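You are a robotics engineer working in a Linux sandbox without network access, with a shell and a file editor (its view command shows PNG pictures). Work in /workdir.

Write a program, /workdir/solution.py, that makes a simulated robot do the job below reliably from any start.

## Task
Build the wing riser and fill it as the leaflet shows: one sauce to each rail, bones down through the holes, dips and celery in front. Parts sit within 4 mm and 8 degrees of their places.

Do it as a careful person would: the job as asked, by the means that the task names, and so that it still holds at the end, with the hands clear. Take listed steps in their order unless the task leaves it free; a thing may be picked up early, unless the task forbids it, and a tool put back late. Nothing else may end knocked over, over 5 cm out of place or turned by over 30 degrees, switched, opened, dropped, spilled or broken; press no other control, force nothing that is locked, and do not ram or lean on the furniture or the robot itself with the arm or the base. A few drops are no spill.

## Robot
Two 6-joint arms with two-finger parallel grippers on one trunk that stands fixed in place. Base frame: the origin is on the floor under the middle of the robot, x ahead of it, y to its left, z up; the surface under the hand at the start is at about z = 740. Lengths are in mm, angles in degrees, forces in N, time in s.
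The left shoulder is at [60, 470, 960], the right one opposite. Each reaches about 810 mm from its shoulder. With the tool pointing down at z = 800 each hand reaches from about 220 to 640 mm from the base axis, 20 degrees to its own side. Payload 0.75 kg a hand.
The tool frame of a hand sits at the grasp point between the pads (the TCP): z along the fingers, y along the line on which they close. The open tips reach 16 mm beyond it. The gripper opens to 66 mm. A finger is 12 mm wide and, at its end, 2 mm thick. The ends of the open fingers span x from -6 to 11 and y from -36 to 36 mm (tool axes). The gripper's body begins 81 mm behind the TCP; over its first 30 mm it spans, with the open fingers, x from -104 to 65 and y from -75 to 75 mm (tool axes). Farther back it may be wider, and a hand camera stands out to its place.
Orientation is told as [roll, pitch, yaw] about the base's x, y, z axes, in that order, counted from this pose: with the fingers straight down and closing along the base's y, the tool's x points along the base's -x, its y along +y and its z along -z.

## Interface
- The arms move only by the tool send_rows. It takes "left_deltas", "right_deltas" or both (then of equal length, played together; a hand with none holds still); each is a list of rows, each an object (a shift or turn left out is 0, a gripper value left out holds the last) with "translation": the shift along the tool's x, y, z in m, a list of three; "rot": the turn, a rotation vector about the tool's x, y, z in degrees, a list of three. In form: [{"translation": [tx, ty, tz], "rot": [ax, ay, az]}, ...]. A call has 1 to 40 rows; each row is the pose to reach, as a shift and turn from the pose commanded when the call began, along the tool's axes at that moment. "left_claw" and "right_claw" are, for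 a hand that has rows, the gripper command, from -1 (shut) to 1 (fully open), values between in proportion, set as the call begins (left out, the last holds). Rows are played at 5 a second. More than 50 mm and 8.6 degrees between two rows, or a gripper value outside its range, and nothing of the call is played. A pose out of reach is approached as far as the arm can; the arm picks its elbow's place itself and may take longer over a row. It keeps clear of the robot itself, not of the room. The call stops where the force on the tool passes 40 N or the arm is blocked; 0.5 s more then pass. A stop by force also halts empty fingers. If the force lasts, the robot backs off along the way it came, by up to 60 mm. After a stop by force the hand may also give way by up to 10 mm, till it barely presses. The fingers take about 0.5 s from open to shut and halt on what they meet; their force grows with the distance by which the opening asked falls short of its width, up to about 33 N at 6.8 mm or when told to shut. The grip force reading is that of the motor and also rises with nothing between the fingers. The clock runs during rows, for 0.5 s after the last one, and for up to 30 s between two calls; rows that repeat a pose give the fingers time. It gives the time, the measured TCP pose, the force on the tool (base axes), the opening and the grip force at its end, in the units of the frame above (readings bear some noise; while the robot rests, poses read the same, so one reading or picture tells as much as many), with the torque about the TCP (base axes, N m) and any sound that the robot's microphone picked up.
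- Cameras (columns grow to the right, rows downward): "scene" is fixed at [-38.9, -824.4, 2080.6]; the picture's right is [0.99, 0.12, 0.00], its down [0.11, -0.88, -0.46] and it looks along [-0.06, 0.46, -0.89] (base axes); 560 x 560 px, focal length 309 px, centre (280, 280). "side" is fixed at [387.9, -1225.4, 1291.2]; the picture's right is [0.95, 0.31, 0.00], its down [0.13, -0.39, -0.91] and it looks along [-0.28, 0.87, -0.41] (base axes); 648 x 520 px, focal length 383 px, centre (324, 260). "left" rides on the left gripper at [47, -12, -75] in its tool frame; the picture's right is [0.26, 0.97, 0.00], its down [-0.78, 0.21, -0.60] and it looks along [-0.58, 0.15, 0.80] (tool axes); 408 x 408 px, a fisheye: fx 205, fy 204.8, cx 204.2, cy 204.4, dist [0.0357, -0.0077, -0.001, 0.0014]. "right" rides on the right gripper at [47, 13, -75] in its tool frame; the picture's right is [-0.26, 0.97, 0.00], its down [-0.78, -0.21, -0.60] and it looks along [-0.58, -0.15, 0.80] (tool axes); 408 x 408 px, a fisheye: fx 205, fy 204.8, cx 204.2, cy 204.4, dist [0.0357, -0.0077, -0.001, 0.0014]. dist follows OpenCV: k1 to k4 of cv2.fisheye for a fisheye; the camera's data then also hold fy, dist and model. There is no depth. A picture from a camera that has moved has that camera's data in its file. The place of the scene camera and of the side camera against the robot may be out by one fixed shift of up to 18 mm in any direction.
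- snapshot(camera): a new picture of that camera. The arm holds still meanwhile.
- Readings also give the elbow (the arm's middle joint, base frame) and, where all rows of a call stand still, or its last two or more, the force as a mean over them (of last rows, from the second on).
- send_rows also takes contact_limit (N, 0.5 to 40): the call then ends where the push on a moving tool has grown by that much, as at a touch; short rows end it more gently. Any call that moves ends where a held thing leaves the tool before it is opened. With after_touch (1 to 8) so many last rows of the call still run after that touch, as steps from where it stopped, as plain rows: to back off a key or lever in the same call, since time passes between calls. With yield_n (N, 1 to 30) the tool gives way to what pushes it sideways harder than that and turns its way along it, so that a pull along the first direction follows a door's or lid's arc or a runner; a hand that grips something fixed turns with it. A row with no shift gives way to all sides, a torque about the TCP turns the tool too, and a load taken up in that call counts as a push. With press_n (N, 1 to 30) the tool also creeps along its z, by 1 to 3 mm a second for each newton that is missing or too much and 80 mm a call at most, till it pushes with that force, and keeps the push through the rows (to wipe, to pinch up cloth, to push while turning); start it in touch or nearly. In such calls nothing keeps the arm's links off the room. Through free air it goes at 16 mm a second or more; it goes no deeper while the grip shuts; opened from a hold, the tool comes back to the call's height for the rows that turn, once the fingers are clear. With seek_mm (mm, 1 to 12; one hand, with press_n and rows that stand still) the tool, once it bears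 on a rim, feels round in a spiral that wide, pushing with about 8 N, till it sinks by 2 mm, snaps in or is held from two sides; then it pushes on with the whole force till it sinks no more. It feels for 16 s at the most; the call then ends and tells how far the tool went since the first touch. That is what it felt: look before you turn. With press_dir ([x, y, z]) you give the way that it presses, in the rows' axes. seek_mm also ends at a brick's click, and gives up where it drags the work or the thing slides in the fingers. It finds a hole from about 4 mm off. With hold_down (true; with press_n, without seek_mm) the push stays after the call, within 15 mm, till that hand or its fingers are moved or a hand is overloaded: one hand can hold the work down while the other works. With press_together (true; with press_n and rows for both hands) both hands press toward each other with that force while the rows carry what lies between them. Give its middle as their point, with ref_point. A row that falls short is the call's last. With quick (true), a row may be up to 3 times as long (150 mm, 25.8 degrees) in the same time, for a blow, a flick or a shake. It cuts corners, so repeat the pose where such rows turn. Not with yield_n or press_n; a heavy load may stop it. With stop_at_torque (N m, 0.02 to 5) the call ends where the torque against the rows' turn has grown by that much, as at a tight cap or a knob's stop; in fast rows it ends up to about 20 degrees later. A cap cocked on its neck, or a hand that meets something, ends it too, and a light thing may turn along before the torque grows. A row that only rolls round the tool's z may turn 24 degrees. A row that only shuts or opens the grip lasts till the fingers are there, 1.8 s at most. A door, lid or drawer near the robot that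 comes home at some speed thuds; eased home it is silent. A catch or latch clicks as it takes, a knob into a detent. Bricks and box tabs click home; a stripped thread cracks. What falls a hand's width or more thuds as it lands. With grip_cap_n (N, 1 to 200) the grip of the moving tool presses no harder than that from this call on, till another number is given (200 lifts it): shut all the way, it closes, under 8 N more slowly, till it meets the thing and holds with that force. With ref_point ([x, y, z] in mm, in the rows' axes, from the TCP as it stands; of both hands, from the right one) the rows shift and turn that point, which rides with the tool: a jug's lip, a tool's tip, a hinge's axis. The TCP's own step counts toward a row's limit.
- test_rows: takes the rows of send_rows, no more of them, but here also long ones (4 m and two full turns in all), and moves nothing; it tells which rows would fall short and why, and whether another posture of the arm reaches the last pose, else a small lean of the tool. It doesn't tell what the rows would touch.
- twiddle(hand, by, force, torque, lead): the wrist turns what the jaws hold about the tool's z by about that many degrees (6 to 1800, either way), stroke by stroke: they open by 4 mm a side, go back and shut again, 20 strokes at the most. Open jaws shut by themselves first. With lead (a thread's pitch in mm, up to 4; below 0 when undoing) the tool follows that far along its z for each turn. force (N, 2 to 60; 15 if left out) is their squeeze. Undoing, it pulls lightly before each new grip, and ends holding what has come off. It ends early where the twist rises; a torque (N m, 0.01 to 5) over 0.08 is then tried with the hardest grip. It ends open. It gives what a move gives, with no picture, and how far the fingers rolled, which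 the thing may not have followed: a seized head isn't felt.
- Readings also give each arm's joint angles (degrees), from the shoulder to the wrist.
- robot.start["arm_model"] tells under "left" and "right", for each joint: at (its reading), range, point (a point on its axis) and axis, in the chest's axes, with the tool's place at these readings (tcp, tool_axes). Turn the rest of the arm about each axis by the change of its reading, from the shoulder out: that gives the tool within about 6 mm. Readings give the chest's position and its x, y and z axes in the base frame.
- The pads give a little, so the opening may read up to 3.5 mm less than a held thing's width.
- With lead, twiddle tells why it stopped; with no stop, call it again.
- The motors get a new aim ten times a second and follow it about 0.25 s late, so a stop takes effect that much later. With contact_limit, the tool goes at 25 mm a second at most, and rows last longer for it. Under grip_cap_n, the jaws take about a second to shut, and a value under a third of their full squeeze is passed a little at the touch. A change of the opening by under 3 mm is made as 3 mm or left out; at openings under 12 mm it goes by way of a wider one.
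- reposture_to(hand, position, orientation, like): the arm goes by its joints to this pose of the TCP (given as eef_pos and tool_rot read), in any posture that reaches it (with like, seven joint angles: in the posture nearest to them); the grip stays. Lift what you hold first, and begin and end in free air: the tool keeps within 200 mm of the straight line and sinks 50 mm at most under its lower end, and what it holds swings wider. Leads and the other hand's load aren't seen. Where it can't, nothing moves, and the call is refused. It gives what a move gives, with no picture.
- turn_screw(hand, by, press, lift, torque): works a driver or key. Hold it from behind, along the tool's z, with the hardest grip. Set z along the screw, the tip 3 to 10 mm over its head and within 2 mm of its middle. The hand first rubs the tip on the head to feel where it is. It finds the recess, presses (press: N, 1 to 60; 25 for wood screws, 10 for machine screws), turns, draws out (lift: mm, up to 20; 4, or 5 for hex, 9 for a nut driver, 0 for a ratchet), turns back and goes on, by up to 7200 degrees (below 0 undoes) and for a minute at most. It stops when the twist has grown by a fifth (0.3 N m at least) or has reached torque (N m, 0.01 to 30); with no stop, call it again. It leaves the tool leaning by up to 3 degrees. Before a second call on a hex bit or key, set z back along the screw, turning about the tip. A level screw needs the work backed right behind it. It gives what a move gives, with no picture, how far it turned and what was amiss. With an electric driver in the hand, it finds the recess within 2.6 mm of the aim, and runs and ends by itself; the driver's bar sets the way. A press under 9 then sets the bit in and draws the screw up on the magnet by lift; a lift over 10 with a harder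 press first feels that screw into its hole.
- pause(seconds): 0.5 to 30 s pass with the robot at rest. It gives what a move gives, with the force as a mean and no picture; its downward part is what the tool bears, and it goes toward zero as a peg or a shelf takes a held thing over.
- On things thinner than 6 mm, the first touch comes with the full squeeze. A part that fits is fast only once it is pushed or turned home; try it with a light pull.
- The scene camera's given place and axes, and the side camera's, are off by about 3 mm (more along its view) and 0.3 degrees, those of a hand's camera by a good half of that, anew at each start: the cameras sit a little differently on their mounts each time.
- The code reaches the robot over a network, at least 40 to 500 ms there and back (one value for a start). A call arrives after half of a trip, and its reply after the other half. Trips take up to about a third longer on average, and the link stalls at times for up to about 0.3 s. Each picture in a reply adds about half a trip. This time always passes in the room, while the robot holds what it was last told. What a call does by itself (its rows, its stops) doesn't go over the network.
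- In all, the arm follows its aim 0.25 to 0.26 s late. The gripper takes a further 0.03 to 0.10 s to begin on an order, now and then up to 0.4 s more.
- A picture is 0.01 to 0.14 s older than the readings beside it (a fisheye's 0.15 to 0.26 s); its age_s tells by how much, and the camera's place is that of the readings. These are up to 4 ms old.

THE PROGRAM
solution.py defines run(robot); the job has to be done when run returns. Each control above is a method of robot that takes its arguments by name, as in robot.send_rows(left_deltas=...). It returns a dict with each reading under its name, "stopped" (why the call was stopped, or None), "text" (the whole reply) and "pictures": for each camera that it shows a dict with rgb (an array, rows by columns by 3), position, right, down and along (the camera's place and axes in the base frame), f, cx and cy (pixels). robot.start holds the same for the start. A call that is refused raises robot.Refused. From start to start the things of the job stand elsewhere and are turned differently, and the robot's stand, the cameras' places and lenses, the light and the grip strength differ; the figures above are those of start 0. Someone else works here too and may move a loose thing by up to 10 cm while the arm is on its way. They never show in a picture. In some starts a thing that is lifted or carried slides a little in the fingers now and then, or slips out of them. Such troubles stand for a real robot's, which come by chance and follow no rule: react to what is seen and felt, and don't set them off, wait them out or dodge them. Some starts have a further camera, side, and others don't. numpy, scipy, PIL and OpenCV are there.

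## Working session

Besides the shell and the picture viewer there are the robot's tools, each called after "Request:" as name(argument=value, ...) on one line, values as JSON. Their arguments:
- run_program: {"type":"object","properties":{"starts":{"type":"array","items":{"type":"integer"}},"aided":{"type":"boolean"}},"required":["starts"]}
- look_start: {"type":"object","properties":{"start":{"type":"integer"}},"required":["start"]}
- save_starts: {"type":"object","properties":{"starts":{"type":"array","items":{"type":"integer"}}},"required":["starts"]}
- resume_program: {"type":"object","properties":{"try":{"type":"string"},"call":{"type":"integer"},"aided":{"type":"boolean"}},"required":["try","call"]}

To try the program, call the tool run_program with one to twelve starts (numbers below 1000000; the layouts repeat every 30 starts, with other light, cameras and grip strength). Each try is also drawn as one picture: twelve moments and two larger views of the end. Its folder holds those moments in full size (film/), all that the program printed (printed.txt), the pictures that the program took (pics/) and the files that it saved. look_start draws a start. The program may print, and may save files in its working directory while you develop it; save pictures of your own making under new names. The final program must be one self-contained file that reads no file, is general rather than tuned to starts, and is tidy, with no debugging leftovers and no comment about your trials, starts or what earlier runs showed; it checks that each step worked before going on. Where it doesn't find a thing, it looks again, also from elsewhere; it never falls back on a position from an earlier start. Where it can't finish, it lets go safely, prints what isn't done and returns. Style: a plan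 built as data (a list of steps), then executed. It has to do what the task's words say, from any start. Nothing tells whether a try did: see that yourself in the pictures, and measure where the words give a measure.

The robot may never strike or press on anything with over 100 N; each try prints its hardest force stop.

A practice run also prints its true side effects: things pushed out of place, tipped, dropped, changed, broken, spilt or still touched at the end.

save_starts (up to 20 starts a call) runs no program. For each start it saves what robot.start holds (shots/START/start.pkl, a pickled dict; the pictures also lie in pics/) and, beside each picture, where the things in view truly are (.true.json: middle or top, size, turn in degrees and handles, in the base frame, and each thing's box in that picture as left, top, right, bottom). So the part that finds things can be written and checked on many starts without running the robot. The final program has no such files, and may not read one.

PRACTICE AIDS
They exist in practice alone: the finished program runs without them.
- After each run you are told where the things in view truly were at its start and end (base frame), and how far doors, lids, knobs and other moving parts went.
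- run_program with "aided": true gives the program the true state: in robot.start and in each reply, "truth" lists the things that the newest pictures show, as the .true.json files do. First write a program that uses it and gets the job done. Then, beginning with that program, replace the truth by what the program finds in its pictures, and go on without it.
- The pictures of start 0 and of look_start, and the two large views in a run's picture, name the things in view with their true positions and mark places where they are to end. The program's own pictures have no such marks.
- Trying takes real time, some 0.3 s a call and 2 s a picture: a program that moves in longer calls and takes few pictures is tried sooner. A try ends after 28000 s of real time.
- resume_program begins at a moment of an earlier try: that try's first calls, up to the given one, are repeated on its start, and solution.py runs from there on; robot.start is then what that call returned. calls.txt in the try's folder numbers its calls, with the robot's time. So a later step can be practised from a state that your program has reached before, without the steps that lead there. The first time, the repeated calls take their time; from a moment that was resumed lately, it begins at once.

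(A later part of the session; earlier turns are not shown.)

```bash
cd /workdir; cat src/k_job.py
```

```text
# ---------------------------------------------------------------- the job

Step = namedtuple("Step", "kind colour place")
Way = namedtuple("Way", "cost thing hand grip turn taking meeting_pose")
# A rail that lies beyond FAR_AHEAD can't be brought to a top step that is farther than LONG_REACH from both shoulders.
FAR_AHEAD, LONG_REACH = 660, 705
# Meat can't be taken beyond this level distance from a shoulder; its tray is then pulled nearer by PULL.
MEAT_REACH, PULL = 703, 42
# The counter is flat for at least this far in front of the tray with the riser's parts.
FLAT_AHEAD = 12


class Missing(Trouble):
    """A part that a step needs has not been found."""


def build_plan(board, last_rail_x=0.0):
    """The leaflet's steps, with each part's place on the board; of like places, the one hardest to reach comes first."""
    def reach(place):
        return min(np.linalg.norm(apply(board, place) - shoulder(hand)) for hand in SIDE)

    rails = [np.array([RISER_X + (k - 1) * STEP_RUN, 0, top - GROOVE_DEPTH]) for k, top in enumerate(STEP_TOPS)]
    plan = [("pan", None, (RISER_X, 0, 0))]
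    plan += [("side", None, (RISER_X, y, -GROOVE_DEPTH)) for y in (-GROOVE_Y, GROOVE_Y)]
    top_first = last_rail_x > FAR_AHEAD and reach(rails[2]) > LONG_REACH
    plan += [("rail", None, rails[k]) for k in ((0, 2, 1) if top_first else (0, 1, 2))]
    for colour, rail in zip(("yellow", "brown", "red"), rails[::-1]):
        holes = [rail + (0, k * HOLE_PITCH, RAIL_THICKNESS + MEAT_SEAT) for k in (0, 1, -1)]
        plan += [("lollipop", colour, place) for place in sorted(holes, key=reach, reverse=True)]
    plan += [("cup", colour, (FRONT_X, k * POCKET_PITCH, -POCKET_DEPTH)) for k, colour in ((1, "pale"), (0, "red"), (-1, "green"))]
    plan += [("celery", None, (FRONT_X, y, -POCKET_DEPTH)) for y in (CELERY_Y, -CELERY_Y)]
    return [Step(kind, colour, pose(place)) for kind, colour, place in plan]


class Job(Finder):
    """Chooses a part, a hand and a grip for each step, and carries it out."""

    def __init__(self, robot):
        super().__init__(robot)
        self.todo, self.pulled = build_plan(pose()), False

    def placed(self, kind):
        return [thing for thing in self.world.things if thing.kind == kind and thing.step]

    def carriers(self, step):
        if step.kind == "rail":
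            return self.placed("side")
        if step.kind == "lollipop":
            return [rail for rail in self.placed("rail") if abs(rail.step.place[0, 3] - step.place[0, 3]) < 1]
        return [self.board]

    def seat(self, step):
        """Where a step's part belongs, going by where the parts that carry it have been seen."""
        place = step.place
        if step.kind == "rail":
            right, left = [apply(side.local @ inverse(side.step.place), place[:3, 3] + Y * side.step.place[1, 3])
                           for side in sorted(self.carriers(step), key=lambda side: side.step.place[1, 3])]
            place = frame(Z, left - right, (left + right) / 2)
        if step.kind == "lollipop":
            rail = self.carriers(step)[0]
            holes = apply(rail.local, [(0, k * HOLE_PITCH, RAIL_THICKNESS + MEAT_SEAT) for k in (-1, 0, 1)])
            place = pose(min(holes, key=lambda hole: np.linalg.norm(hole - place[:3, 3])))
        return self.world.where(self.board) @ place

    def in_place(self, thing, step, slack=1.0):
        """Whether a part sits in a step's place; meat may lean in its hole."""
        limits = (6.5, 3.5, 25) if thing.kind == "lollipop" else (4, 3.5, 7)
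        return thing.parent not in SIDE and np.all(np.abs(miss(thing, self.world.where(thing), self.seat(step))) < slack * np.array(limits))

    # ------------------------------------------------------------ choosing

    def candidates(self, step):
        """The parts worth planning for: one begun with, the nearest rail, the piece of meat that suits the place's distance."""
        world = self.world
        free = [t for t in world.things if (t.kind, t.colour) == step[:2] and not t.step]
        if not free:
            raise Missing(f"no {step.kind} is found")
        begun = [thing for thing in free if thing.origin is not None or self.in_place(thing, step)]
        if begun:
            return [max(begun, key=lambda thing: (thing.parent in SIDE, self.in_place(thing, step)))]
        if step.kind == "rail":
            return [min(free, key=lambda thing: world.where(thing)[0, 3])]
        if step.kind == "lollipop":
            def far(where):
                return np.linalg.norm(where[:3, 3] - shoulder("right"))
            rank = sum(far(self.seat(other)) < far(self.seat(step)) - 1 for other in self.todo if other[:2] == step[:2])
            return [sorted(free, key=lambda thing: far(world.where(thing)))[min(rank, len(free) - 1)]]
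        return free

    def best_way(self, thing, seat, where=None, changes=1):
        """How a part gets to a seat from where it is, or from another pose, changing hands so many times at most."""
        world, kind, scene = self.world, KINDS[thing.kind], self.scene_about(thing)
        changes *= thing.kind != "cup"
        held = thing.parent if thing.parent in SIDE and where is None else None
        sources = [Hold(thing)] if held else [
            Site(world, hand, thing, world.where(thing) if where is None else where, lift_of(thing), scene) for hand in SIDE]

        def target(hand, as_held=False):
            return Site(world, hand, thing, shifted(seat, Z * kind.drop), kind.entry - kind.drop + 8, scene, kind.tilts, as_held)

        targets, ways = {hand: target(hand, hand == held) for hand in SIDE}, []
        for source in sources:
            cost, g = choose_grip(source, targets[source.hand])
            ways.append(Way(cost, thing, source.hand, source.grip(g), targets[source.hand].turn(g), None, None))
        for source in sources if changes and min(way.cost for way in ways) > 2 else ():
            cost, g, taking, meeting_pose = choose_handover(world, thing, source, targets[OTHER[source.hand]], scene)
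            ways.append(Way(cost + 2, thing, source.hand, source.grip(g), None, taking, meeting_pose))
        for source in sources if changes > 1 and np.isinf(min(way.cost for way in ways)) else ():
            cost, g, taking, meeting_pose = choose_handover(world, thing, source, Midair(OTHER[source.hand], thing), scene)
            ways.append(Way(cost + choose_grip(target(source.hand))[0], thing, source.hand, source.grip(g), None, taking, meeting_pose))
        return min(ways, key=lambda way: way.cost)

    def stations(self, thing):
        """Free places to set a part down on its way: where it or its like came from, or at the board's front."""
        def on_board(place):
            return Place(lambda: self.world.where(self.board) @ place, [self.board])

        if thing.parent in SIDE:
            yield Place(thing.origin.copy, [])
        for step in self.todo if thing.kind == "cup" else ():
            if step.kind == "cup" and step.colour != thing.colour:
                yield on_board(step.place)
            if step.kind == "celery":
                yield from (on_board(shifted(step.place, (x, 0, POCKET_DEPTH))) for x in (0, -15, 15))
        for other in self.placed("cup" if thing.kind == "celery" else thing.kind):
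            for yaw in (0, 45, 90, 135) if thing.kind == "celery" else (0,):
                if other.origin is not None:
                    yield Place((other.origin @ pose(turn=Z * yaw)).copy, [])

    def station(self, thing, seat):
        """The best place from which a part that can't go straight to its seat can be taken anew, if there is one."""
        best, least = None, np.inf
        for place in self.stations(thing):
            cost = self.best_way(thing, place.seat(), changes=0).cost
            if cost < least:
                cost += self.best_way(thing, seat, place.seat()).cost
            if cost < least:
                best, least = place, cost
            if least < (1 if thing.kind == "cup" else 4):
                break
        return best

    # ------------------------------------------------------------ doing

    def bring(self, thing, place):
        """Carry a part to a place, planning anew from how it sits in the fingers."""
        for _ in range(6):
            way = self.best_way(thing, place.seat(), changes=2)
            if np.isinf(way.cost):
                break
            if thing.parent not in SIDE:
                self.pick_up(way.hand, thing, way.grip)
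            elif way.taking:
                self.hand_over(way.hand, thing, way.taking, way.meeting_pose)
            else:
                return self.put_down(way.hand, thing, place, way.turn)
        thing.hemmed_in = True
        raise Doubtful(f"no hand can bring the {thing} to its place", thing)

    def carry_out(self, step):
        place, things = Place(functools.partial(self.seat, step), self.carriers(step)), self.candidates(step)
        thing = things[0]
        if not self.in_place(thing, step):
            cost, thing = min((self.best_way(thing, place.seat()) for thing in things), key=lambda way: way.cost)[:2]
            station = self.station(thing, place.seat()) if np.isinf(cost) else None
            if station:
                self.bring(thing, station)
            self.bring(thing, place)
            if not self.in_place(thing, step):
                raise Doubtful(f"the {thing} doesn't sit in its place", thing)
        self.world.attach(thing, self.board)
        thing.step = step

    def recover(self, trouble):
        """Bring the hands clear, see what they still hold, and find what has gone."""
        world, lost = self.world, trouble.thing if isinstance(trouble, Doubtful) else None
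        seats = [self.seat(step) for step in self.todo[:1]]
        for hand in sorted(SIDE, key=lambda hand: bool(world.held(hand))):
            thing = world.held(hand)
            if thing and not world.grasps(hand):
                self.forget(thing, *seats)
                self.withdraw(hand, shifted(world.tool(hand), Z * 40))
            self.come_clear(hand)
        if lost and (lost is self.board or lost.step):
            self.find_board_again()
        elif lost in world.things and lost.parent not in SIDE:
            self.forget(lost, *seats)
        if isinstance(trouble, Missing):
            self.find_parts(self.free_hands(world.where(self.board)[:3, 3]), astray=True)
        elif self.missing and self.missing[-1].hunches:
            self.find_again(self.missing[-1])
        for hand in SIDE:
            if world.held(hand):
                self.rest(OTHER[hand])
                watching = self.go_and_see(OTHER[hand], world.tool(hand)[:3, 3], 190, lambda ways: 3 * (ways @ world.tool(hand)[:3, 1]) ** 2)
                self.check_hold(hand, watcher=OTHER[hand] if watching else None)
                self.rest(OTHER[hand])

    def insist(self, action, *arguments):
        """Try an action, and after each trouble recover and try again."""
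        trouble = None
        for _ in range(8):
            try:
                if trouble:
                    self.recover(trouble)
                return action(*arguments)
            except Trouble as error:
                if isinstance(error, Missing) and isinstance(trouble, Missing):
                    raise
                trouble = error
        raise trouble

    def inspect(self):
        """Look at the finished riser from both sides; gives the parts that the pictures don't show in their places.

        The sides are hidden by now, and the rails speak for them.
        """
        world, spot = self.world, apply(self.world.where(self.board), [0, 0, 40])
        parts = [thing for thing in world.things if thing.step and thing.kind != "side"]
        votes = dict.fromkeys([self.board, *parts], 0)
        for hand in SIDE:
            for picture in filter(None, (self.survey(hand, spot, swing, 240) for swing in (-50, 30))):
                self.look(hand, self.board, picture=picture)
                for thing in votes:
                    fit = world.compare(hand, picture, thing, shaken_by(thing, 1))[0]
                    votes[thing] += (fit.seen > 15) * (1 if fit.edges > 0.45 and fit.inside > 0.5 else -1)
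                if votes[self.board] < 0 and sum(votes.values()) < 0:
                    raise Lost(self.board)
            self.rest(hand)
        return [thing for thing in parts if votes[thing] < 0 or not self.in_place(thing, thing.step, slack=2)]

    def plan_pull(self, hand):
        """A grip on the food tray's side rim, its pose, and a shift toward the hand's shoulder that keeps the tray on the flat."""
        trays = {kind: at @ FIXTURES[kind][0][1] for kind, at in self.trays.items()}
        tray, half = trays["lollipop"], FIXTURES["lollipop"][0][0].high
        fronts = {kind: apply(at, [(x, y, 0) for x, y in rectangle(*half[:2])])[:, 0].min() for kind, at in trays.items()}
        forward_by = np.clip(fronts["lollipop"] - fronts["rail"] + FLAT_AHEAD, 0, 0.6 * PULL)
        shift = -np.array([forward_by, SIDE[hand] * np.sqrt(PULL ** 2 - forward_by ** 2), 0])
        way = shift @ tray[:3, :3]
        spot = way / abs(way[1]) * (half[1] - 2.5) + 9 * Z
        scene = Scene([(thing.shape, self.world.where(thing)) for thing in self.world.things])
        options = [grip for off in range(-35, 36, 7) for grip in grips(spot + X * off, Y, 4, 9, (-20, 0, 20), (off / 30) ** 2, 13.5 * Z)]
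        grip = min(options, key=lambda grip: grip.cost + np.nan_to_num(strain(self.world, hand, tray @ grip.pose), nan=np.inf)
                   + max(12 - scene.clearance(apply(tray @ grip.pose, hand_points(grip.opening))), 0) ** 2 / 10)
        return grip, tray @ grip.pose, shift

    def reach_for_food(self):
        """If some meat lies too far off, pull its tray a little nearer, and find the food anew."""
        world = self.world
        food = [thing for thing in world.things if thing.kind in FOOD]
        far, hand = min((max((np.hypot(*(world.where(thing)[:3, 3] - shoulder(hand))[:2]) for thing in food), default=0), hand)
                        for hand in SIDE)
        if far < MEAT_REACH or self.pulled or len(self.trays) < 2:
            return
        grip, tool, shift = self.plan_pull(hand)
        self.pinch(hand, tool, grip)
        self.pulled = True
        for thing in food:
            self.forget(thing, shifted(world.where(thing), shift))
        start = world.tool(hand)
        self.glide(hand, shifted(start, shift), pace=3, free=False)
        self.trays["lollipop"] = shifted(self.trays["lollipop"], (world.tool(hand) - start)[:3, 3] * [1, 1, 0])
        self.let_go(hand, grip)
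        self.find_parts([hand])

    def take_stock(self):
        """Find the board, the parts and their trays, and lay the plan out for them."""
        world = self.world
        for hand in SIDE:
            self.rest(hand)
        self.find_board()
        self.find_parts(SIDE)
        self.find_trays()
        self.note_fixtures()
        self.reach_for_food()
        self.note_fixtures()
        self.back = max(apply(world.where(thing), thing.shape.cloud)[:, 0].max() for thing in world.things) + 45
        rails = [world.where(thing)[0, 3] for thing in world.things if thing.kind == "rail"]
        self.todo = build_plan(world.where(self.board), max(rails, default=0))

    def work(self):
        """Carry out the plan; food that the last look doesn't find in its place is looked for and put there once more."""
        self.insist(self.take_stock)
        for last_round in (False, True):
            while self.todo:
                self.insist(self.carry_out, self.todo[0])
                self.todo.pop(0)
            amiss = self.insist(self.inspect)
            self.todo = [thing.step for thing in amiss]
            if last_round or not amiss or any(thing.kind not in FOOD for thing in amiss):
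                return
            for thing in amiss:
                self.forget(thing, self.seat(thing.step))
            self.insist(self.find_again, amiss[0])

    def set_free(self, hand):
        """Put back what the hand holds, or else lower it till it is nearly down, and take the hand away."""
        world, thing = self.world, self.world.held(hand)
        if thing:
            try:
                self.bring(thing, Place(thing.origin.copy, []))
            except Trouble:
                if thing.parent == hand:
                    room = self.scene(hand).clearance(apply(world.where(thing), thing.shape.cloud), 300)
                    self.glide(hand, shifted(world.tool(hand), -Z * room), pace=8, free=False)
                    self.let_go(hand, thing.grip)
                    world.attach(thing, None)
        self.come_clear(hand)
        self.rest(hand)


def run(robot):
    job = Job(robot)
    try:
        job.work()
    except Trouble as trouble:
        print(f"Stopped: {trouble}.")
    for hand in SIDE:
        try:
            job.set_free(hand)
        except Trouble as trouble:
            print(f"The {hand} hand stays where it is: {trouble}.")
    left = [" ".join(filter(None, (step.colour, step.kind))) for step in job.todo]
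    print("Not done: " + ", ".join(left) + "." if left else "The wing riser is built and filled.")
```

```bash
cd /workdir; cat src/d_world.py; cat dev/dbg.py dev/nocups.py dev/only.py dev/ed.py; cat /tmp/tol.py /tmp/lt.py /tmp/lo.py /tmp/lq.py
```

```text
# ---------------------------------------------------------------- the filter

# An arm's errors: joint offsets, sag under its weight, the camera's mount, the stand, and play in the joints.
OFFSET, SAG, MOUNT, STAND, PLAY = slice(0, 6), slice(6, 10), slice(10, 16), slice(16, 22), slice(22, 28)
ARM_SPREAD = np.r_[1.0, 1.0, 1.0, 3.5, 3.5, 3.5, [1.2] * 4, [0.2] * 3, 1.3, 1.3, 2.5, 0.4, 0.4, 0.1, [2.5] * 3,
                   0.07, 0.09, 0.11, 0.25, 0.2, 0.2]
PICTURE_FLOOR = np.diag([0.08] * 6) ** 2
MISFIT = 27


def spread_of(*sigmas):
    return np.diag(np.square(sigmas, dtype=float))


def level_spread(where, sigmas):
    """A spread given about and along the room's axes, in the frame of a thing at this pose."""
    change = adjoint(pose(turn=where[:3, :3].T))
    return change @ spread_of(*sigmas) @ change.T


def shaken_by(thing, distance):
    """The spread of a thing whose every end may have moved by about this much."""
    return spread_of(*[distance / thing.shape.radius / RAD] * 3, *[distance] * 3)


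class Thing:
    """A part, with its pose in the frame of its parent: the room (None), a hand, or another part."""

    def __init__(self, kind, shape, states, colour=None):
        self.kind, self.shape, self.states, self.colour = kind, shape, states, colour
        self.parent, self.local = None, np.eye(4)
        self.step, self.views, self.grip, self.found, self.origin = None, 0, None, None, None
        self.misses, self.hunches, self.hemmed_in = [], [], False

    def __str__(self):
        return f"{self.colour} {self.kind}" if self.colour else self.kind


class World:
    """An extended Kalman filter over the errors of both arms and the poses of the parts."""

    def __init__(self, mounts, joints):
        self.mounts, self.joints = mounts, dict(joints)
        self.errors = {hand: np.zeros(len(ARM_SPREAD)) for hand in SIDE}
        self.states = {hand: np.arange(len(ARM_SPREAD)) + k * len(ARM_SPREAD) for k, hand in enumerate(SIDE)}
        self.covariance = spread_of(*ARM_SPREAD, *ARM_SPREAD)
        self.things, self.widths = [], dict.fromkeys(SIDE, OPEN)

    # ------------------------------------------------------------ arms

    @staticmethod
    def bending(hand, q):
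        """How far each unit of sag turns each joint."""
        tool, axes, points = forward(hand, q)
        masses = [(apply(tool, -110 * Z), 1.0, 4), (points[3], 0.5, 2), (points[2], 1.0, 1)]
        table = np.zeros((6, 4))
        for joint, scale in zip(range(1, 5), (1000, 400, 90, 90)):
            moment = sum(mass * (at - points[joint]) for at, mass, last in masses if joint <= last)
            table[joint, joint - 1] = (moment[1] * -axes[joint, 0] + moment[0] * axes[joint, 1]) / scale
        return table

    def stand(self, hand):
        root = pose(shoulder(hand))
        return root @ small_pose(self.errors[hand][STAND]) @ inverse(root)

    def joint_error(self, hand, q):
        e = self.errors[hand]
        return e[OFFSET] + e[PLAY] + self.bending(hand, q) @ e[SAG]

    def tool(self, hand, q=None):
        """Where the tool truly is at these joint readings."""
        q = self.joints[hand] if q is None else q
        return self.stand(hand) @ forward(hand, q + self.joint_error(hand, q))[0]

    def readings_for(self, hand, tool):
        """The joint readings at which the tool truly is at this pose; NaN out of reach."""
        true = solve(hand, inverse(self.stand(hand)) @ tool)
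        if np.isnan(true).any():
            return true
        return true - self.joint_error(hand, true - self.joint_error(hand, true))

    def mount(self, hand):
        return self.mounts[hand] @ small_pose(self.errors[hand][MOUNT])

    def camera(self, hand):
        return self.tool(hand) @ self.mount(hand)

    def moved(self, hand, q, shaken=False):
        """Take new joint readings; the play is drawn anew as far as the joints have turned."""
        kept = np.exp(-np.abs(q - self.joints[hand]).sum() / 25 - 2 * shaken) * 0.97
        play = self.states[hand][PLAY]
        self.errors[hand][PLAY] *= kept
        self.covariance[play] *= kept
        self.covariance[:, play] *= kept
        self.covariance[play, play] += (1 - kept ** 2) * ARM_SPREAD[PLAY] ** 2
        self.joints[hand] = q

    # ------------------------------------------------------------ poses and their slopes

    def where(self, node):
        if node is None:
            return np.eye(4)
        return self.tool(node) if node in SIDE else self.where(node.parent) @ node.local

    def slope(self, node):
        """How the node's pose, as a twist in the base frame, changes with the filter's states."""
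        if node is None:
            return np.zeros((6, len(self.covariance)))
        if node not in SIDE:
            slope = self.slope(node.parent)
            slope[:, node.states] = adjoint(self.where(node))
            return slope
        q, states, slope = self.joints[node], self.states[node], self.slope(None)
        _, axes, points = forward(node, q + self.joint_error(node, q))
        joints = np.vstack([axes.T, np.cross(points, axes).T * RAD])
        slope[:, states[OFFSET]] = slope[:, states[PLAY]] = joints
        slope[:, states[SAG]] = joints @ self.bending(node, q)
        slope[:, states[STAND]] = adjoint(pose(shoulder(node)))
        return slope

    def camera_slope(self, hand):
        slope = self.slope(hand)
        slope[:, self.states[hand][MOUNT]] = adjoint(self.camera(hand))
        return slope

    def doubt(self, node, against, at):
        """The covariance of the node's pose against another's, as a twist in the frame `at`."""
        slope = adjoint(inverse(at)) @ (self.slope(node) - self.slope(against))
        return slope @ self.covariance @ slope.T

    # ------------------------------------------------------------ things

    def create(self, kind, shape, colour=None):
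        """A thing that has its states in the filter, but is not among the things found yet."""
        count = len(self.covariance)
        self.covariance = np.pad(self.covariance, (0, 6))
        return Thing(kind, shape, np.arange(count, count + 6), colour)

    def put(self, thing, parent, local, spread):
        """Forget what was known of the thing, and start from this pose."""
        thing.parent, thing.local = parent, local
        self.covariance[thing.states] = self.covariance[:, thing.states] = 0
        self.loosen(thing, spread)

    def loosen(self, thing, spread):
        self.covariance[np.ix_(thing.states, thing.states)] += spread

    def attach(self, thing, parent):
        """Let the thing ride on another parent from where it is."""
        where = self.where(thing)
        change = np.eye(len(self.covariance))
        change[thing.states] = adjoint(inverse(where)) @ (self.slope(thing) - self.slope(parent))
        self.covariance = change @ self.covariance @ change.T
        thing.parent, thing.local = parent, inverse(self.where(parent)) @ where

    def forearm(self, hand, q=None):
        _, axes, points = forward(hand, self.joints[hand] if q is None else q)
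        return frame(SIDE[hand] * axes[3], axes[1], points[3])

    def bodies(self, hand, without=()):
        """The shapes and poses of all that is about a hand, with the other arm."""
        other = OTHER[hand]
        return ([(thing.shape, self.where(thing)) for thing in self.things if thing not in without]
                + [(hand_shape(round(self.widths[other])), self.tool(other)), (FOREARM_SHAPE, self.forearm(other))])

    def held(self, hand):
        return next((thing for thing in self.things if thing.parent == hand), None)

    def grasps(self, hand):
        return is_held(self.held(hand).grip, self.widths[hand])

    # ------------------------------------------------------------ measurements

    def correct(self, slope, information, pull, shrink=True):
        """Take in a measurement of slope @ states, given in information form."""
        shared = self.covariance @ slope.T
        gain = shared @ np.linalg.inv(np.eye(len(pull)) + information @ slope @ shared)
        step = gain @ pull
        for hand in SIDE:
            self.errors[hand] += step[self.states[hand]]
        for thing in self.things:
            thing.local = thing.local @ small_pose(step[thing.states])
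        if shrink:
            self.covariance -= gain @ information @ shared.T
            self.covariance = (self.covariance + self.covariance.T) / 2

    @contextlib.contextmanager
    def trial(self):
        """Whatever is taken in meanwhile is forgotten afterwards."""
        errors = {hand: error.copy() for hand, error in self.errors.items()}
        covariance, poses = self.covariance.copy(), [thing.local for thing in self.things]
        yield
        self.errors, self.covariance = errors, covariance
        for thing, local in zip(self.things, poses):
            thing.local = local

    def level(self, thing):
        """Take in that a thing is not rolled about its x, which the outline of a stick hardly tells."""
        where = self.where(thing)
        roll = np.arctan2(where[2, 1], where[2, 2]) / RAD
        self.correct((adjoint(inverse(where)) @ self.slope(thing))[:1], np.array([[4.0]]), np.array([-4 * roll]))

    def compare(self, hand, picture, thing, extra=0.0):
        """Match the thing to the picture without taking the result in."""
        camera, where = self.camera(hand), self.where(thing)
        slope = adjoint(inverse(where)) @ (self.slope(thing) - self.camera_slope(hand))
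        spread = slope @ self.covariance @ slope.T + PICTURE_FLOOR + extra
        others = [(shape, inverse(camera) @ at) for shape, at in self.bodies(hand, [thing])]
        return match(picture, thing.shape, inverse(camera) @ where, others, spread), slope, spread

    def observe(self, hand, picture, thing, edges=0.45, inside=0.55):
        """Match the thing to the picture and take the result in, if it fits; gives the match and whether it did."""
        for again in (True, True, False):
            found, slope, spread = self.compare(hand, picture, thing)
            if found.seen < 12 or found.edges < edges or found.inside < inside or found.misfit > MISFIT:
                return found, False
            pull = (found.information + np.linalg.inv(spread)) @ found.twist
            damping = np.linalg.inv(np.eye(6) + found.information @ PICTURE_FLOOR)
            far = again and (np.abs(found.twist[:3]).max() > 3 or np.abs(found.twist[3:]).max() > 12)
            self.correct(slope, damping @ found.information, damping @ pull, shrink=not far)
            if thing.kind == "celery" and thing.parent not in SIDE:
                self.level(thing)
            if not far:
                return found, True


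import pickle,time,sys
np.set_printoptions(precision=1,suppress=True,linewidth=170)
class Proxy:
    def __init__(s,r): s.r=r; s.calls=0; s.truth={}; s.Refused=r.Refused; s.start=r.start; s.pics=0
    def __getattr__(s,n):
        f=getattr(s.r,n)
        def g(**k):
            s.calls+=1; out=f(**k)
            if 'truth' in out: s.truth=out['truth']
            if n=='snapshot': s.pics+=1
            if out.get('stopped'): log('  STOP',s.calls,out['stopped'])
            odd=[l for l in out.get('text','').split('\n') if l and 'joints allow' not in l and 'stops so far' not in l and not l.startswith(('time','left_','right_','chest','every row','picture','camera')) and n!='snapshot']
            if odd and not out.get('stopped'): log('  TEXT',s.calls,n,' | '.join(odd)[:200])
            return out
        return g
DUMP=[]
_observe=World.observe
def observe(self,hand,picture,thing,*a,**k):
    before=inverse(self.camera(hand))@self.where(thing)
    m,ok=_observe(self,hand,picture,thing,*a,**k)
    d=DUMP[picture.idx]; d['res'].append((0,str(thing),ok,m.seen,m.edges,m.inside,m.misfit,m.twist,before))
    record(self,hand,d)
    return m,ok
_picture=Rig.picture
def picture(self,hand):
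    p=_picture(self,hand); W=self.world
    DUMP.append(dict(hand=hand,jpg=cv2.imencode('.png',p.rgb)[1],width=W.widths[hand],mount=W.mount(hand),res=[],call=ROBOT.calls,grey=self.greys[hand],lens=(p.focal,p.centre,p.dist),joints=dict(W.joints),truth=ROBOT.truth))
    p.idx=len(DUMP)-1; record(W,hand,DUMP[-1]); return p
Rig.picture=picture
def record(self,hand,d):
    d['things']=[(t.kind,t.colour,inverse(self.camera(hand))@self.where(t)) for t in self.things]; d['camera']=self.camera(hand)
    d['other']=(self.widths[OTHER[hand]],inverse(self.camera(hand))@self.tool(OTHER[hand]))
World.observe=observe
GREYS={}
def dump():
    for d in DUMP: d['id']=None
    pickle.dump(DUMP,open('dump.pkl','wb')); pickle.dump(STATES,open('states.pkl','wb'))
COL={'lemon':'yellow','barbecue':'brown','buffalo':'red'}
def tlist(t): return t['things'] if isinstance(t,dict) else t
def vs_truth(W,thing):
    T=[t for t in tlist(ROBOT.truth) if {'lollipop':'lolli'}.get(thing.kind,thing.kind) in t['name']]
    if not T: return ''
    P=W.where(thing); c=apply(P,{'side':(0,0,58.5),'rail':(0,0,5),'pan':(0,0,8),'lollipop':(0,0,-22.8),'board':(0,0,-8)}.get(thing.kind,(0,0,0)))
    t=min(T,key=lambda t:np.linalg.norm(t['centre']-c))
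    return 'est-true %s tilt %.1f/%s yaw %.1f/%s'%(c-t['centre'],angle(P[:3,2],Z),t['tilt'],bearing(P[:3,0])-90,t['yaw'])
LOGF=None
def log(*a):
    global LOGF
    LOGF=LOGF or open('log.txt','w',buffering=1); print(*a,file=LOGF)
STATES=[]
def snap(job,tag):
    W=job.world; ix=lambda n:(W.things.index(n) if n in W.things else None) if isinstance(n,Thing) else n
    STATES.append(dict(tag=tag,call=ROBOT.calls,mounts=W.mounts,joints=dict(W.joints),errors={h:e.copy() for h,e in W.errors.items()},cov=W.covariance.astype(np.float64).copy(),widths=dict(W.widths),back=job.back,states=[t.states for t in W.things],extra=[(t.views,t.grip and tuple(t.grip),t.origin) for t in W.things],greys=job.greys,missing=[(t.kind,t.colour,t.states,t.hunches,t.origin) for t in job.missing],fixtures=[at for _,at in job.fixtures],misses=[t.misses for t in W.things],found=[t.found for t in W.things],
      things=[(t.kind,t.colour,ix(t.parent),t.local.copy(),tuple(t.step) if t.step else None) for t in W.things],todo=[tuple(s) for s in getattr(job,'todo',[])],command=dict(job.command),way=dict(job.way),bias={h:b.copy() for h,b in job.bias.items()}))
def at(job): return 'c%d p%d t%.0f'%(ROBOT.calls,len(DUMP),job.reply['time'])
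def wrap_method(cls,name,before=None,after=None):
    f=getattr(cls,name)
    def g(self,*a,**k):
        if before: before(self,*a,**k)
        r=f(self,*a,**k)
        if after: after(self,r,*a,**k)
        return r
    setattr(cls,name,g)
LAST={}
def lean(W,thing,grip): return angle((W.where(thing)@grip.pose)[:3,2],-Z)
wrap_method(Job,'best_way',after=lambda s,r,*a,**k:LAST.update(cost=r.cost))
wrap_method(Job,'carry_out',lambda s,step:(snap(s,'step'),log('#%d %s cpu%.0f STEP %d %s %s'%(len(STATES)-1,at(s),time.process_time(),20-len(s.todo),step.kind,step.colour))))
wrap_method(Job,'pick_up',lambda s,h,t,g:log('  %s pick %s cost %.1f lean %.0f at %s w%.1f'%(at(s),h[0],LAST['cost'],lean(s.world,t,g),g.pose[:3,3],g.width)))
wrap_method(Job,'hand_over',lambda s,h,t,g,m:(snap(s,'over'),log('  #%d %s over cost %.1f at %s'%(len(STATES)-1,at(s),LAST['cost'],g.pose[:3,3]))))
wrap_method(Job,'take',after=lambda s,r,h,t,g:log('    %s took w%.1f f%.1f local %s'%(at(s),s.world.widths[h],s.reply[h+'_finger_force'],twist_of(t.local@g.pose))))
def put(s,h,t,p,turn):
    snap(s,'put'); LAST.update(seat=lambda:p.seat()@turn,hand=h,thing=t); log('  #%d %s put %s cost %.1f tilt %.0f'%(len(STATES)-1,at(s),h[0],LAST['cost'],angle(turn[:3,2],Z)))
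def state(s,tag):
    W=s.world; t=LAST['thing']; h=LAST['hand']; seat=LAST['seat'](); d=twist_of(inverse(seat)@W.where(t))
    log('    %s %s off %s rot %s w%.1f F%s'%(at(s),tag,W.where(t)[:3,3]-seat[:3,3],d[:3],W.widths[h],np.round(s.reply[h+'_ft_force'])))
wrap_method(Job,'put_down',put,lambda s,*a:(state(s,'free'),LAST.pop('thing')))
wrap_method(Job,'run_in',after=lambda s,*a:LAST.update(tag='over'))
wrap_method(Job,'feel_down',after=lambda s,*a:LAST.update(tag='FELT'))
wrap_method(Job,'follow',after=lambda s,r,h,g,pace=0,free=1:pace==4 and LAST.update(tag='FELT'))
wrap_method(Job,'creep',after=lambda s,*a:LAST.update(tag='DOWN'))
wrap_method(Job,'check_hold',after=lambda s,r,h,*b,watcher=None,**k:(r.count(s.world.held(h))<1+bool(watcher) and log('    %s hold seen %d of %d'%(at(s),r.count(s.world.held(h)),1+bool(watcher))),LAST.get('tag') and 'thing' in LAST and state(s,LAST.pop('tag')+' w'*bool(watcher))))
wrap_method(Job,'pinch',after=lambda s,r,h,t,g:(log('  %s pinched at %s off %s w%.1f F%s'%(at(s),t[:3,3],(s.world.tool(h)-t)[:3,3],s.world.widths[h],s.reply[h+'_ft_force'])),s.picture(h)))
wrap_method(Job,'find_trays',after=lambda s,r:log('  trays',{k:twist_of(p).round(1)[2:5].tolist() for k,p in s.trays.items()}))
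wrap_method(Job,'recover',lambda s,t:(snap(s,'trouble'),log('  #%d %s TROUBLE %s'%(len(STATES)-1,at(s),t)),TROUBLES.append('%d:%s'%(20-len(s.todo),str(t)[:70]))))
wrap_method(Job,'search',lambda s,v,a:(snap(s,'search'),LAST.update(cpu=time.process_time(),n=len(s.world.things))),after=lambda s,r,v,a:log('  #%d %s searched %.0fs %s missing %s'%(len(STATES)-1,at(s),time.process_time()-LAST['cpu'],[(str(t),twist_of(t.local).round().tolist()) for t in s.world.things[LAST['n']:]] if a and len(s.world.things)-LAST['n']<3 else '',[str(t) for t in s.missing] if len(s.missing)<6 else len(s.missing))))
wrap_method(Job,'inspect',after=lambda s,r:log('  %s inspected'%at(s),[str(t) for t in r],'; '.join('%s v%d %.1f %.1f %.0f'%(t.kind[:3],t.views,*miss(t,s.world.where(t),s.seat(t.step))) for t in s.world.things if t.step)))
wrap_method(Job,'let_go',lambda s,h,g:log('    %s let go at w%.1f %s F%s'%(at(s),s.world.widths[h],s.world.tool(h)[:3,3],s.reply[h+'_ft_force'])))
wrap_method(Job,'catch_up',after=lambda s,r,h,p,t:r and log('    %s caught up %s'%(at(s),t)))
_compare=World.compare
def compare(self,hand,picture,thing,extra=0.0):
    r=_compare(self,hand,picture,thing,extra)
    if sys._getframe(1).f_code.co_name=='inspect': DUMP[picture.idx].setdefault('votes',[]).append((str(thing),*r[0][2:]))
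    return r
World.compare=compare
wrap_method(Job,'__init__',after=lambda s,*a:LAST.update(job=s))
TROUBLES=[]
_run=run
def run(robot):
    global ROBOT
    import traceback
    ROBOT=Proxy(robot)
    try: _run(ROBOT)
    except Exception as e: log(traceback.format_exc()); print('CRASH',repr(e))
    job=LAST['job']; print(at(job),'cpu%.0f'%time.process_time(),TROUBLES[:8]); snap(job,'end'); dump()
_bp=build_plan
def build_plan(*a): return _bp(*a)[:15]

_build_plan=build_plan
def build_plan(*a): return [s for s in _build_plan(*a) if s.kind in ('cup','celery')]
def sub(p,a,b):
    p='/workdir/'+(p if '/' in p else 'src/'+p+'.py'*(not p.endswith('.py'))); s=open(p).read(); assert s.count(a)>=1,(p,a); open(p,'w').write(s.replace(a,b))
def cut(p,a,z,b):
    "replace from a up to (not including) z; z None = end"
    p='/workdir/'+(p if '/' in p else 'src/'+p+'.py'*(not p.endswith('.py'))); s=open(p).read(); i=s.index(a); j=len(s) if z is None else s.index(z,i+1); open(p,'w').write(s[:i]+b+s[j:])
import pickle,sys,glob,numpy as np
np.set_printoptions(precision=1,suppress=True,linewidth=200)
for r in sorted(sum((glob.glob('/workdir/runs/%s*'%a) for a in sys.argv[1:]),[])):
    try: D=pickle.load(open(r+'/dump.pkl','rb'))
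    except Exception as e: print(r,e); continue
    last={}
    T=None
    for d in D[-4:]:
        t=d['truth']; t=t['things'] if isinstance(t,dict) else t
        if T is None or len(t)>=len(T): T=t
    if r==sorted(glob.glob('/workdir/runs/%s*'%sys.argv[1]))[0]: print(T[0].keys(), T[5])
    b=[t for t in T if 'board' in t['name']][0]; a=np.radians(b['yaw']+90); R=np.array([[np.cos(a),np.sin(a)],[-np.sin(a),np.cos(a)]])
    out=[]
    for t in T:
        if t is b: continue
        p=R@(np.array(t['centre'])-b['centre'])[:2]; z=t['centre'][2]
        if 'pan' in t['name']: n=(40,0,768)
        elif 'side' in t['name']: n=(40,98*np.sign(p[1]),806)
        else:
            k=round((p[0]-40)/46); n=(40+46*k,58*round(p[1]/58) if 'lolli' in t['name'] else 0,(837 if 'lolli' in t['name'] else 835)+20*k)
        out.append((t['name'].split()[-1][:3],np.linalg.norm(np.r_[p,z]-n),t['tilt']))
    print(r[-12:],len(T),' '.join('%s %.1f/%.0f'%o for o in out))
import pickle,sys,glob,re,numpy as np
np.set_printoptions(precision=1,suppress=True,linewidth=200)
TH=float(sys.argv[1])
for r in sorted(sum((glob.glob('/workdir/runs/%s*'%a) for a in sys.argv[2:]),[])):
    D=pickle.load(open(r+'/dump.pkl','rb'))
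    L=open(r+'/log.txt').read().split('\n')
    tl=lambda d:(d['truth']['things'] if isinstance(d['truth'],dict) else d['truth'])
    T=max((tl(d) for d in D[-4:][::-1]),key=len)
    for t in T:
        if 'lolli' not in t['name'] or t['tilt']<TH or t['tilt']>30: continue
        hist=[]
        for i,d in enumerate(D):
            for u in tl(d):
                if u['name']==t['name'] and np.linalg.norm((np.array(u['centre'])-t['centre'])[:2])<15 and -5<u['centre'][2]-t['centre'][2]<70:
                    h=(round(u['centre'][2]-t['centre'][2]),u['tilt'])
                    if not hist or hist[-1][1:]!=h: hist.append((i,*h))
        i0=hist[0][0]
        put=[l for l in L if ' put ' in l and int(re.search(r' p(\d+)',l).group(1))<=i0+1][-1]
        print(r[-8:],t['name'][:4],put.split('put')[1],' '.join('p%d:%+d/%d'%h for h in hist[-9:]))
import pickle,sys,glob,re,numpy as np
np.set_printoptions(precision=1,suppress=True,linewidth=200)
rows=[]
for r in sorted(sum((glob.glob('/workdir/runs/%s*'%a) for a in sys.argv[1:]),[])):
    D=pickle.load(open(r+'/dump.pkl','rb'))
    L=open(r+'/log.txt').read().split('\n')
    tl=lambda d:(d['truth']['things'] if isinstance(d['truth'],dict) else d['truth'])
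    step=None;prev=None
    for l in L:
        if 'STEP' in l: step=l.split('STEP')[1].split()
        if 'DOWN' in l: prev=l
        if ' free off' in l and step[1]=='lollipop' and prev:
            p0=int(re.search(r' p(\d+)',prev).group(1)); p1=int(re.search(r' p(\d+)',l).group(1))
            v=[np.array(x.split(),float) for x in re.findall(r'\[([^\]]*)\]',prev)]; w=[np.array(x.split(),float) for x in re.findall(r'\[([^\]]*)\]',l)]
            def find(ds):
                best=None
                for d in ds:
                    T=tl(d)
                    for t in T:
                        if 'lolli' in t['name'] and t['centre'][2]>810:
                            yield t,T
            before=list(find(D[p0-2:p0])); after=list(find(D[p1-2:p1]))
            earlier={tuple(t['centre']) for t,_ in find(D[p0-8:p0-2])}
            new=[(t,T) for t,T in before if all(np.linalg.norm(np.array(t['centre'])-e)>5 for e in earlier)]
            if not new: continue
            t,T=new[-1]; u=min((u for u,_ in after),key=lambda u:np.linalg.norm(np.array(u['centre'])-t['centre']))
            rail=min((x for _,TT in before for x in TT if 'rail' in x['name']),key=lambda x:abs(x['centre'][2]-u['centre'][2]))
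            a=np.radians(rail['yaw']); ax=np.array([np.cos(a),np.sin(a),0])
            hole=min((np.array(rail['centre'])+k*58*ax+[0,0,2] for k in(-1,0,1)),key=lambda h:np.linalg.norm(h-u['centre']))
            tool=D[p0-2]['camera']@np.linalg.inv(D[p0-2]['mount'])
            rows.append(dict(run=r[-12:],p=p0,hand=D[p0-2]['hand'],true=np.array(t['centre'])-hole,tilt0=t['tilt'],end=np.array(u['centre'])-hole,tilt=u['tilt'],est=v[0],rot=v[1],F=v[2],est1=w[0],rot1=w[1],y=tool[:3,1],z=tool[:3,2]))
pickle.dump(rows,open('/tmp/rows.pkl','wb'))
print(len(rows))
import collections
for key,f in (('true z',lambda r:round(r['true'][2])),('true xy',lambda r:round(np.hypot(*r['true'][:2])*2)/2),('est xy',lambda r:round(np.hypot(*r['est'][:2])*2)/2),('est z',lambda r:round(r['est'][2]))):
    g=collections.defaultdict(list)
    for r in rows: g[f(r)].append(r['tilt'])
    print(key)
    for k in sorted(g): print('  ',k,len(g[k]),'mean %.1f'%np.mean(g[k]),'>=8: %d'%sum(np.array(g[k])>=8))
for r in rows:
    if r['tilt']>=8: print(r['run'],r['p'],r['hand'][0],'true',r['true'],r['tilt0'],'est',r['est'],'->',r['end'],r['tilt'],'est1',r['est1'],'rot %.0f'%np.hypot(*r['rot1'][:2]),'y',r['y'])
import pickle,numpy as np,collections
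np.set_printoptions(precision=1,suppress=True,linewidth=200)
rows=pickle.load(open('/tmp/rows.pkl','rb'))
g=collections.defaultdict(list)
for r in rows: g[round(np.hypot(*r['est1'][:2])*4)/4].append(r['tilt'])
for k in sorted(g): print(k,sorted(g[k]))
print()
for a,b,c in ((1.3,1.2,3),(1.5,1.2,3),(1.2,1,2.5),(1.5,1.2,4),(1.8,1.2,3)):
    ok=[r for r in rows if np.hypot(*r['est'][:2])<a and r['est'][2]<b and np.hypot(*r['rot'][:2])<c]
    print(a,b,c,len(ok),len(rows),sorted(r['tilt'] for r in ok)[-14:])
print([(r['tilt0'],round(np.hypot(*r['rot'][:2]),1)) for r in rows if r['tilt0']>=4])
```

```bash
cd /workdir; sed -n 1,140p src/b_shapes.py | grep -n -i -E "MEAT|BONE|HOLE|RAIL|lollipop" ; grep -n -A22 "def lollipop_shape" src/b_shapes.py; grep -n -A25 "def rail_shape" src/b_shapes.py; diff /tmp/src_034/i_worker.py src/i_worker.py; diff /tmp/src_034/g_rig.py src/g_rig.py
```

```text
3:CUES = ("walnut", "wood", "light", "yellow", "brown", "red", "bone", "green", "pale", "any")
55:    def round_hole(self, centre, radius, count):
59:    def square_hole(self, x0, x1, y0, y1, z):
106:# under the middle of the part, but a lollipop's is in its meat, with the bone along -z.
111:RAIL_THICKNESS, HOLE_PITCH = 10.0, 58.0
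113:MEAT_RADIUS, MEAT_SEAT, BONE_END = 17.3, 20.7, 64.3
122:        s.square_hole(RISER_X - 69.7, RISER_X + 69.7, side * GROOVE_Y - 5.35, side * GROOVE_Y + 5.35, 0)
123:        s.square_hole(FRONT_X - 37.2, FRONT_X + 37.2, side * CELERY_Y - 11.65, side * CELERY_Y + 11.65, 0)
125:        s.round_hole(np.array([FRONT_X, k * POCKET_PITCH, 0]), 22.7, 28)
174:def lollipop_shape(colour):
175-    s = Shape(roughness=0.6)
176-    s.lathe(np.zeros(3), [(5, -23), (10, -18.5), (13.5, -13.5), (16, -8), (MEAT_RADIUS, 0), (16.4, 6.5), (14, 11.5),
177-                          (9.5, 16.3), (4.5, 18.4), (0, 18.8)], colour)
178-    s.lathe(np.zeros(3), [(0, -BONE_END), (4.3, -63.7), (5.3, -60), (5.1, -56), (4.2, -51), (4.3, -25)], "bone", around=16)
179-    s.solid((-MEAT_RADIUS, -MEAT_RADIUS, -22), (MEAT_RADIUS, MEAT_RADIUS, 20), BALL)
180-    s.solid((-4.6, -4.6, -BONE_END), (4.6, 4.6, -18), DRUM)
181-    return s.done()
182-
183-
184-def cup_shape(colour):
185-    """Its glossy wall mirrors what is around, so only the rim and the dip go by colour."""
186-    s, cue = Shape(roughness=0.35, heart=25, hollow=True), "any" if colour == "pale" else colour
187-    s.lathe(np.zeros(3), [(0, 0), (20.7, 0), (23.4, 25)], "any", around=36, step=4)
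188-    s.lathe(np.zeros(3), [(25, 29.8), (25, 30.6), (24.6, 31.4), (23.7, CUP_HEIGHT), (22.8, 31.4), (22.4, 30.6)], cue, around=45)
189-    for out in map(heading, range(0, 360, 8)):
190-        s.sample(24.7 * out + 29.6 * Z, out, -Z, cue, rim=True)
191-        if colour == "pale":
192-            s.sample(20.9 * out + 25 * Z, Z + 0.3 * out, out, colour)
193-    s.solid((-23.5, -23.5, 0), (23.5, 23.5, CUP_HEIGHT), DRUM)
194-    return s.done()
195-
196-
146:def rail_shape():
147-    s = Shape(heart=RAIL_THICKNESS)
148-    s.prism(rectangle(18, 113), X, Y, 0, RAIL_THICKNESS, "wood")
149-    for k in (-1, 0, 1):
150-        s.round_hole(np.array([0, k * HOLE_PITCH, RAIL_THICKNESS]), 7.7, 16)
151-    for k in (-1, 1):
152-        s.round_hole(np.array([0, k * GROOVE_Y, RAIL_THICKNESS]), 4.75, 12)
153-    for k in (-1, 1):
154-        s.solid((k * 7.7, -113, 0), (k * 18, 113, RAIL_THICKNESS))
155-        s.solid((-18, k * 7.7, 0), (18, k * (HOLE_PITCH - 7.7), RAIL_THICKNESS))
156-        s.solid((-18, k * (HOLE_PITCH + 7.7), 0), (18, k * 113, RAIL_THICKNESS))
157-    return s.done()
158-
159-
160-def pan_shape():
161-    """Its bright steel shows a rim and a bottom edge on the near walls, and a rim and the floor's end on the far ones."""
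162-    s = Shape(roughness=0.75)
163-    for k, (axis, across, along) in itertools.product((-1, 1), [(X, 65, 72 * Y), (Y, 85, 52 * X)]):
164-        out = k * axis
165-        for inset, z, first, second, cue, step in [(0, 15.6, out + Z, out - Z, "light", 3), (0.3, 3, out, -Z, "light", 6),
166-                                                   (0.5, 15.6, -out, Z, "any", 3), (3, 6, -out, Z, "light", 6)]:
167-            middle = (across - inset) * out + z * Z
168-            s.line(middle - along, middle + along, first, second, cue, rim=True, step=step)
169-        s.solid((across - 3) * out - (148 - across) * (X + Y - axis), across * out + (148 - across) * (X + Y - axis) + PAN_HEIGHT * Z)
170-    s.solid((-63, -83, 0), (63, 83, 1.5))
171-    return s.done()
191,192c191,192
<         for aim in [*np.arange(kind.entry - 10, 3, -13), -2.5]:
<             self.run_on(hand, [readings(aim)])
---
>         for aim in [*np.arange(kind.entry - 10, 3, -11), -1.5 if thing.kind == "lollipop" else -2.5]:
>             self.creep(hand, readings(aim))
221a222,236
>     def centre_meat(self, hand, thing, place, turn, watcher):
>         """Meat that is let go on the rim of its hole rolls in askew, so it is drawn to the middle first."""
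>         for k in range(8):
>             sideways, height, _ = miss(thing, self.world.where(thing), place.seat())
>             if sideways < 0.9 + k / 10 and height < 1.2:
>                 return
>             self.creep(hand, self.readings_for(hand, shifted(place.seat() @ turn, -Z) @ inverse(thing.local)))
>             self.check_hold(hand, *place.carriers, watcher=watcher, carried=False)
> 
>     def roomy_opening(self, hand, grip):
>         """A wider opening than the grip's own, as far as that doesn't bring the fingers close to something else."""
>         scene, tool = self.scene(hand), self.world.tool(hand)
>         rooms = {extra: scene.clearance(apply(tool, hand_points(grip.opening + extra)), 6) for extra in (0, 3, 6)}
>         return grip.opening + max(extra for extra, room in rooms.items() if room > rooms[0] - 0.5)
> 
232c247,251
<         self.set_fingers(hand, thing.grip.opening)
---
>         opening = thing.grip.opening
>         if thing.kind == "lollipop" and place.carriers:
>             self.centre_meat(hand, thing, place, turn, watcher)
>             opening = self.roomy_opening(hand, thing.grip)
>         self.set_fingers(hand, opening)
69c69
<         learnt = np.where(way > 0, self.bias[hand][1], self.bias[hand][0])
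---
>         learnt = ((1 - way) * self.bias[hand][0] + (1 + way) * self.bias[hand][1]) / 2
152,154c152,159
<     def run_on(self, hand, goals):
<         """Go on from a run-in, with the friction as it is."""
<         self.play(hand, [q - self.lag(hand, q, self.way[hand]) for q in goals], 4)
---
>     def creep(self, hand, goal):
>         """A short move; a joint with no way to go is held in the middle of its friction, where it doesn't drift."""
>         q = self.world.joints[hand]
>         way = np.sign(goal - q) * (np.abs(goal - q) * LEVERS > 0.7)
>         lag = self.lag(hand, goal, way)
>         lag += 0.6 * (way * self.way[hand] > 0) * (q - self.command[hand] - lag)
>         self.way[hand] = way
>         self.play(hand, [goal - lag], 4)
```

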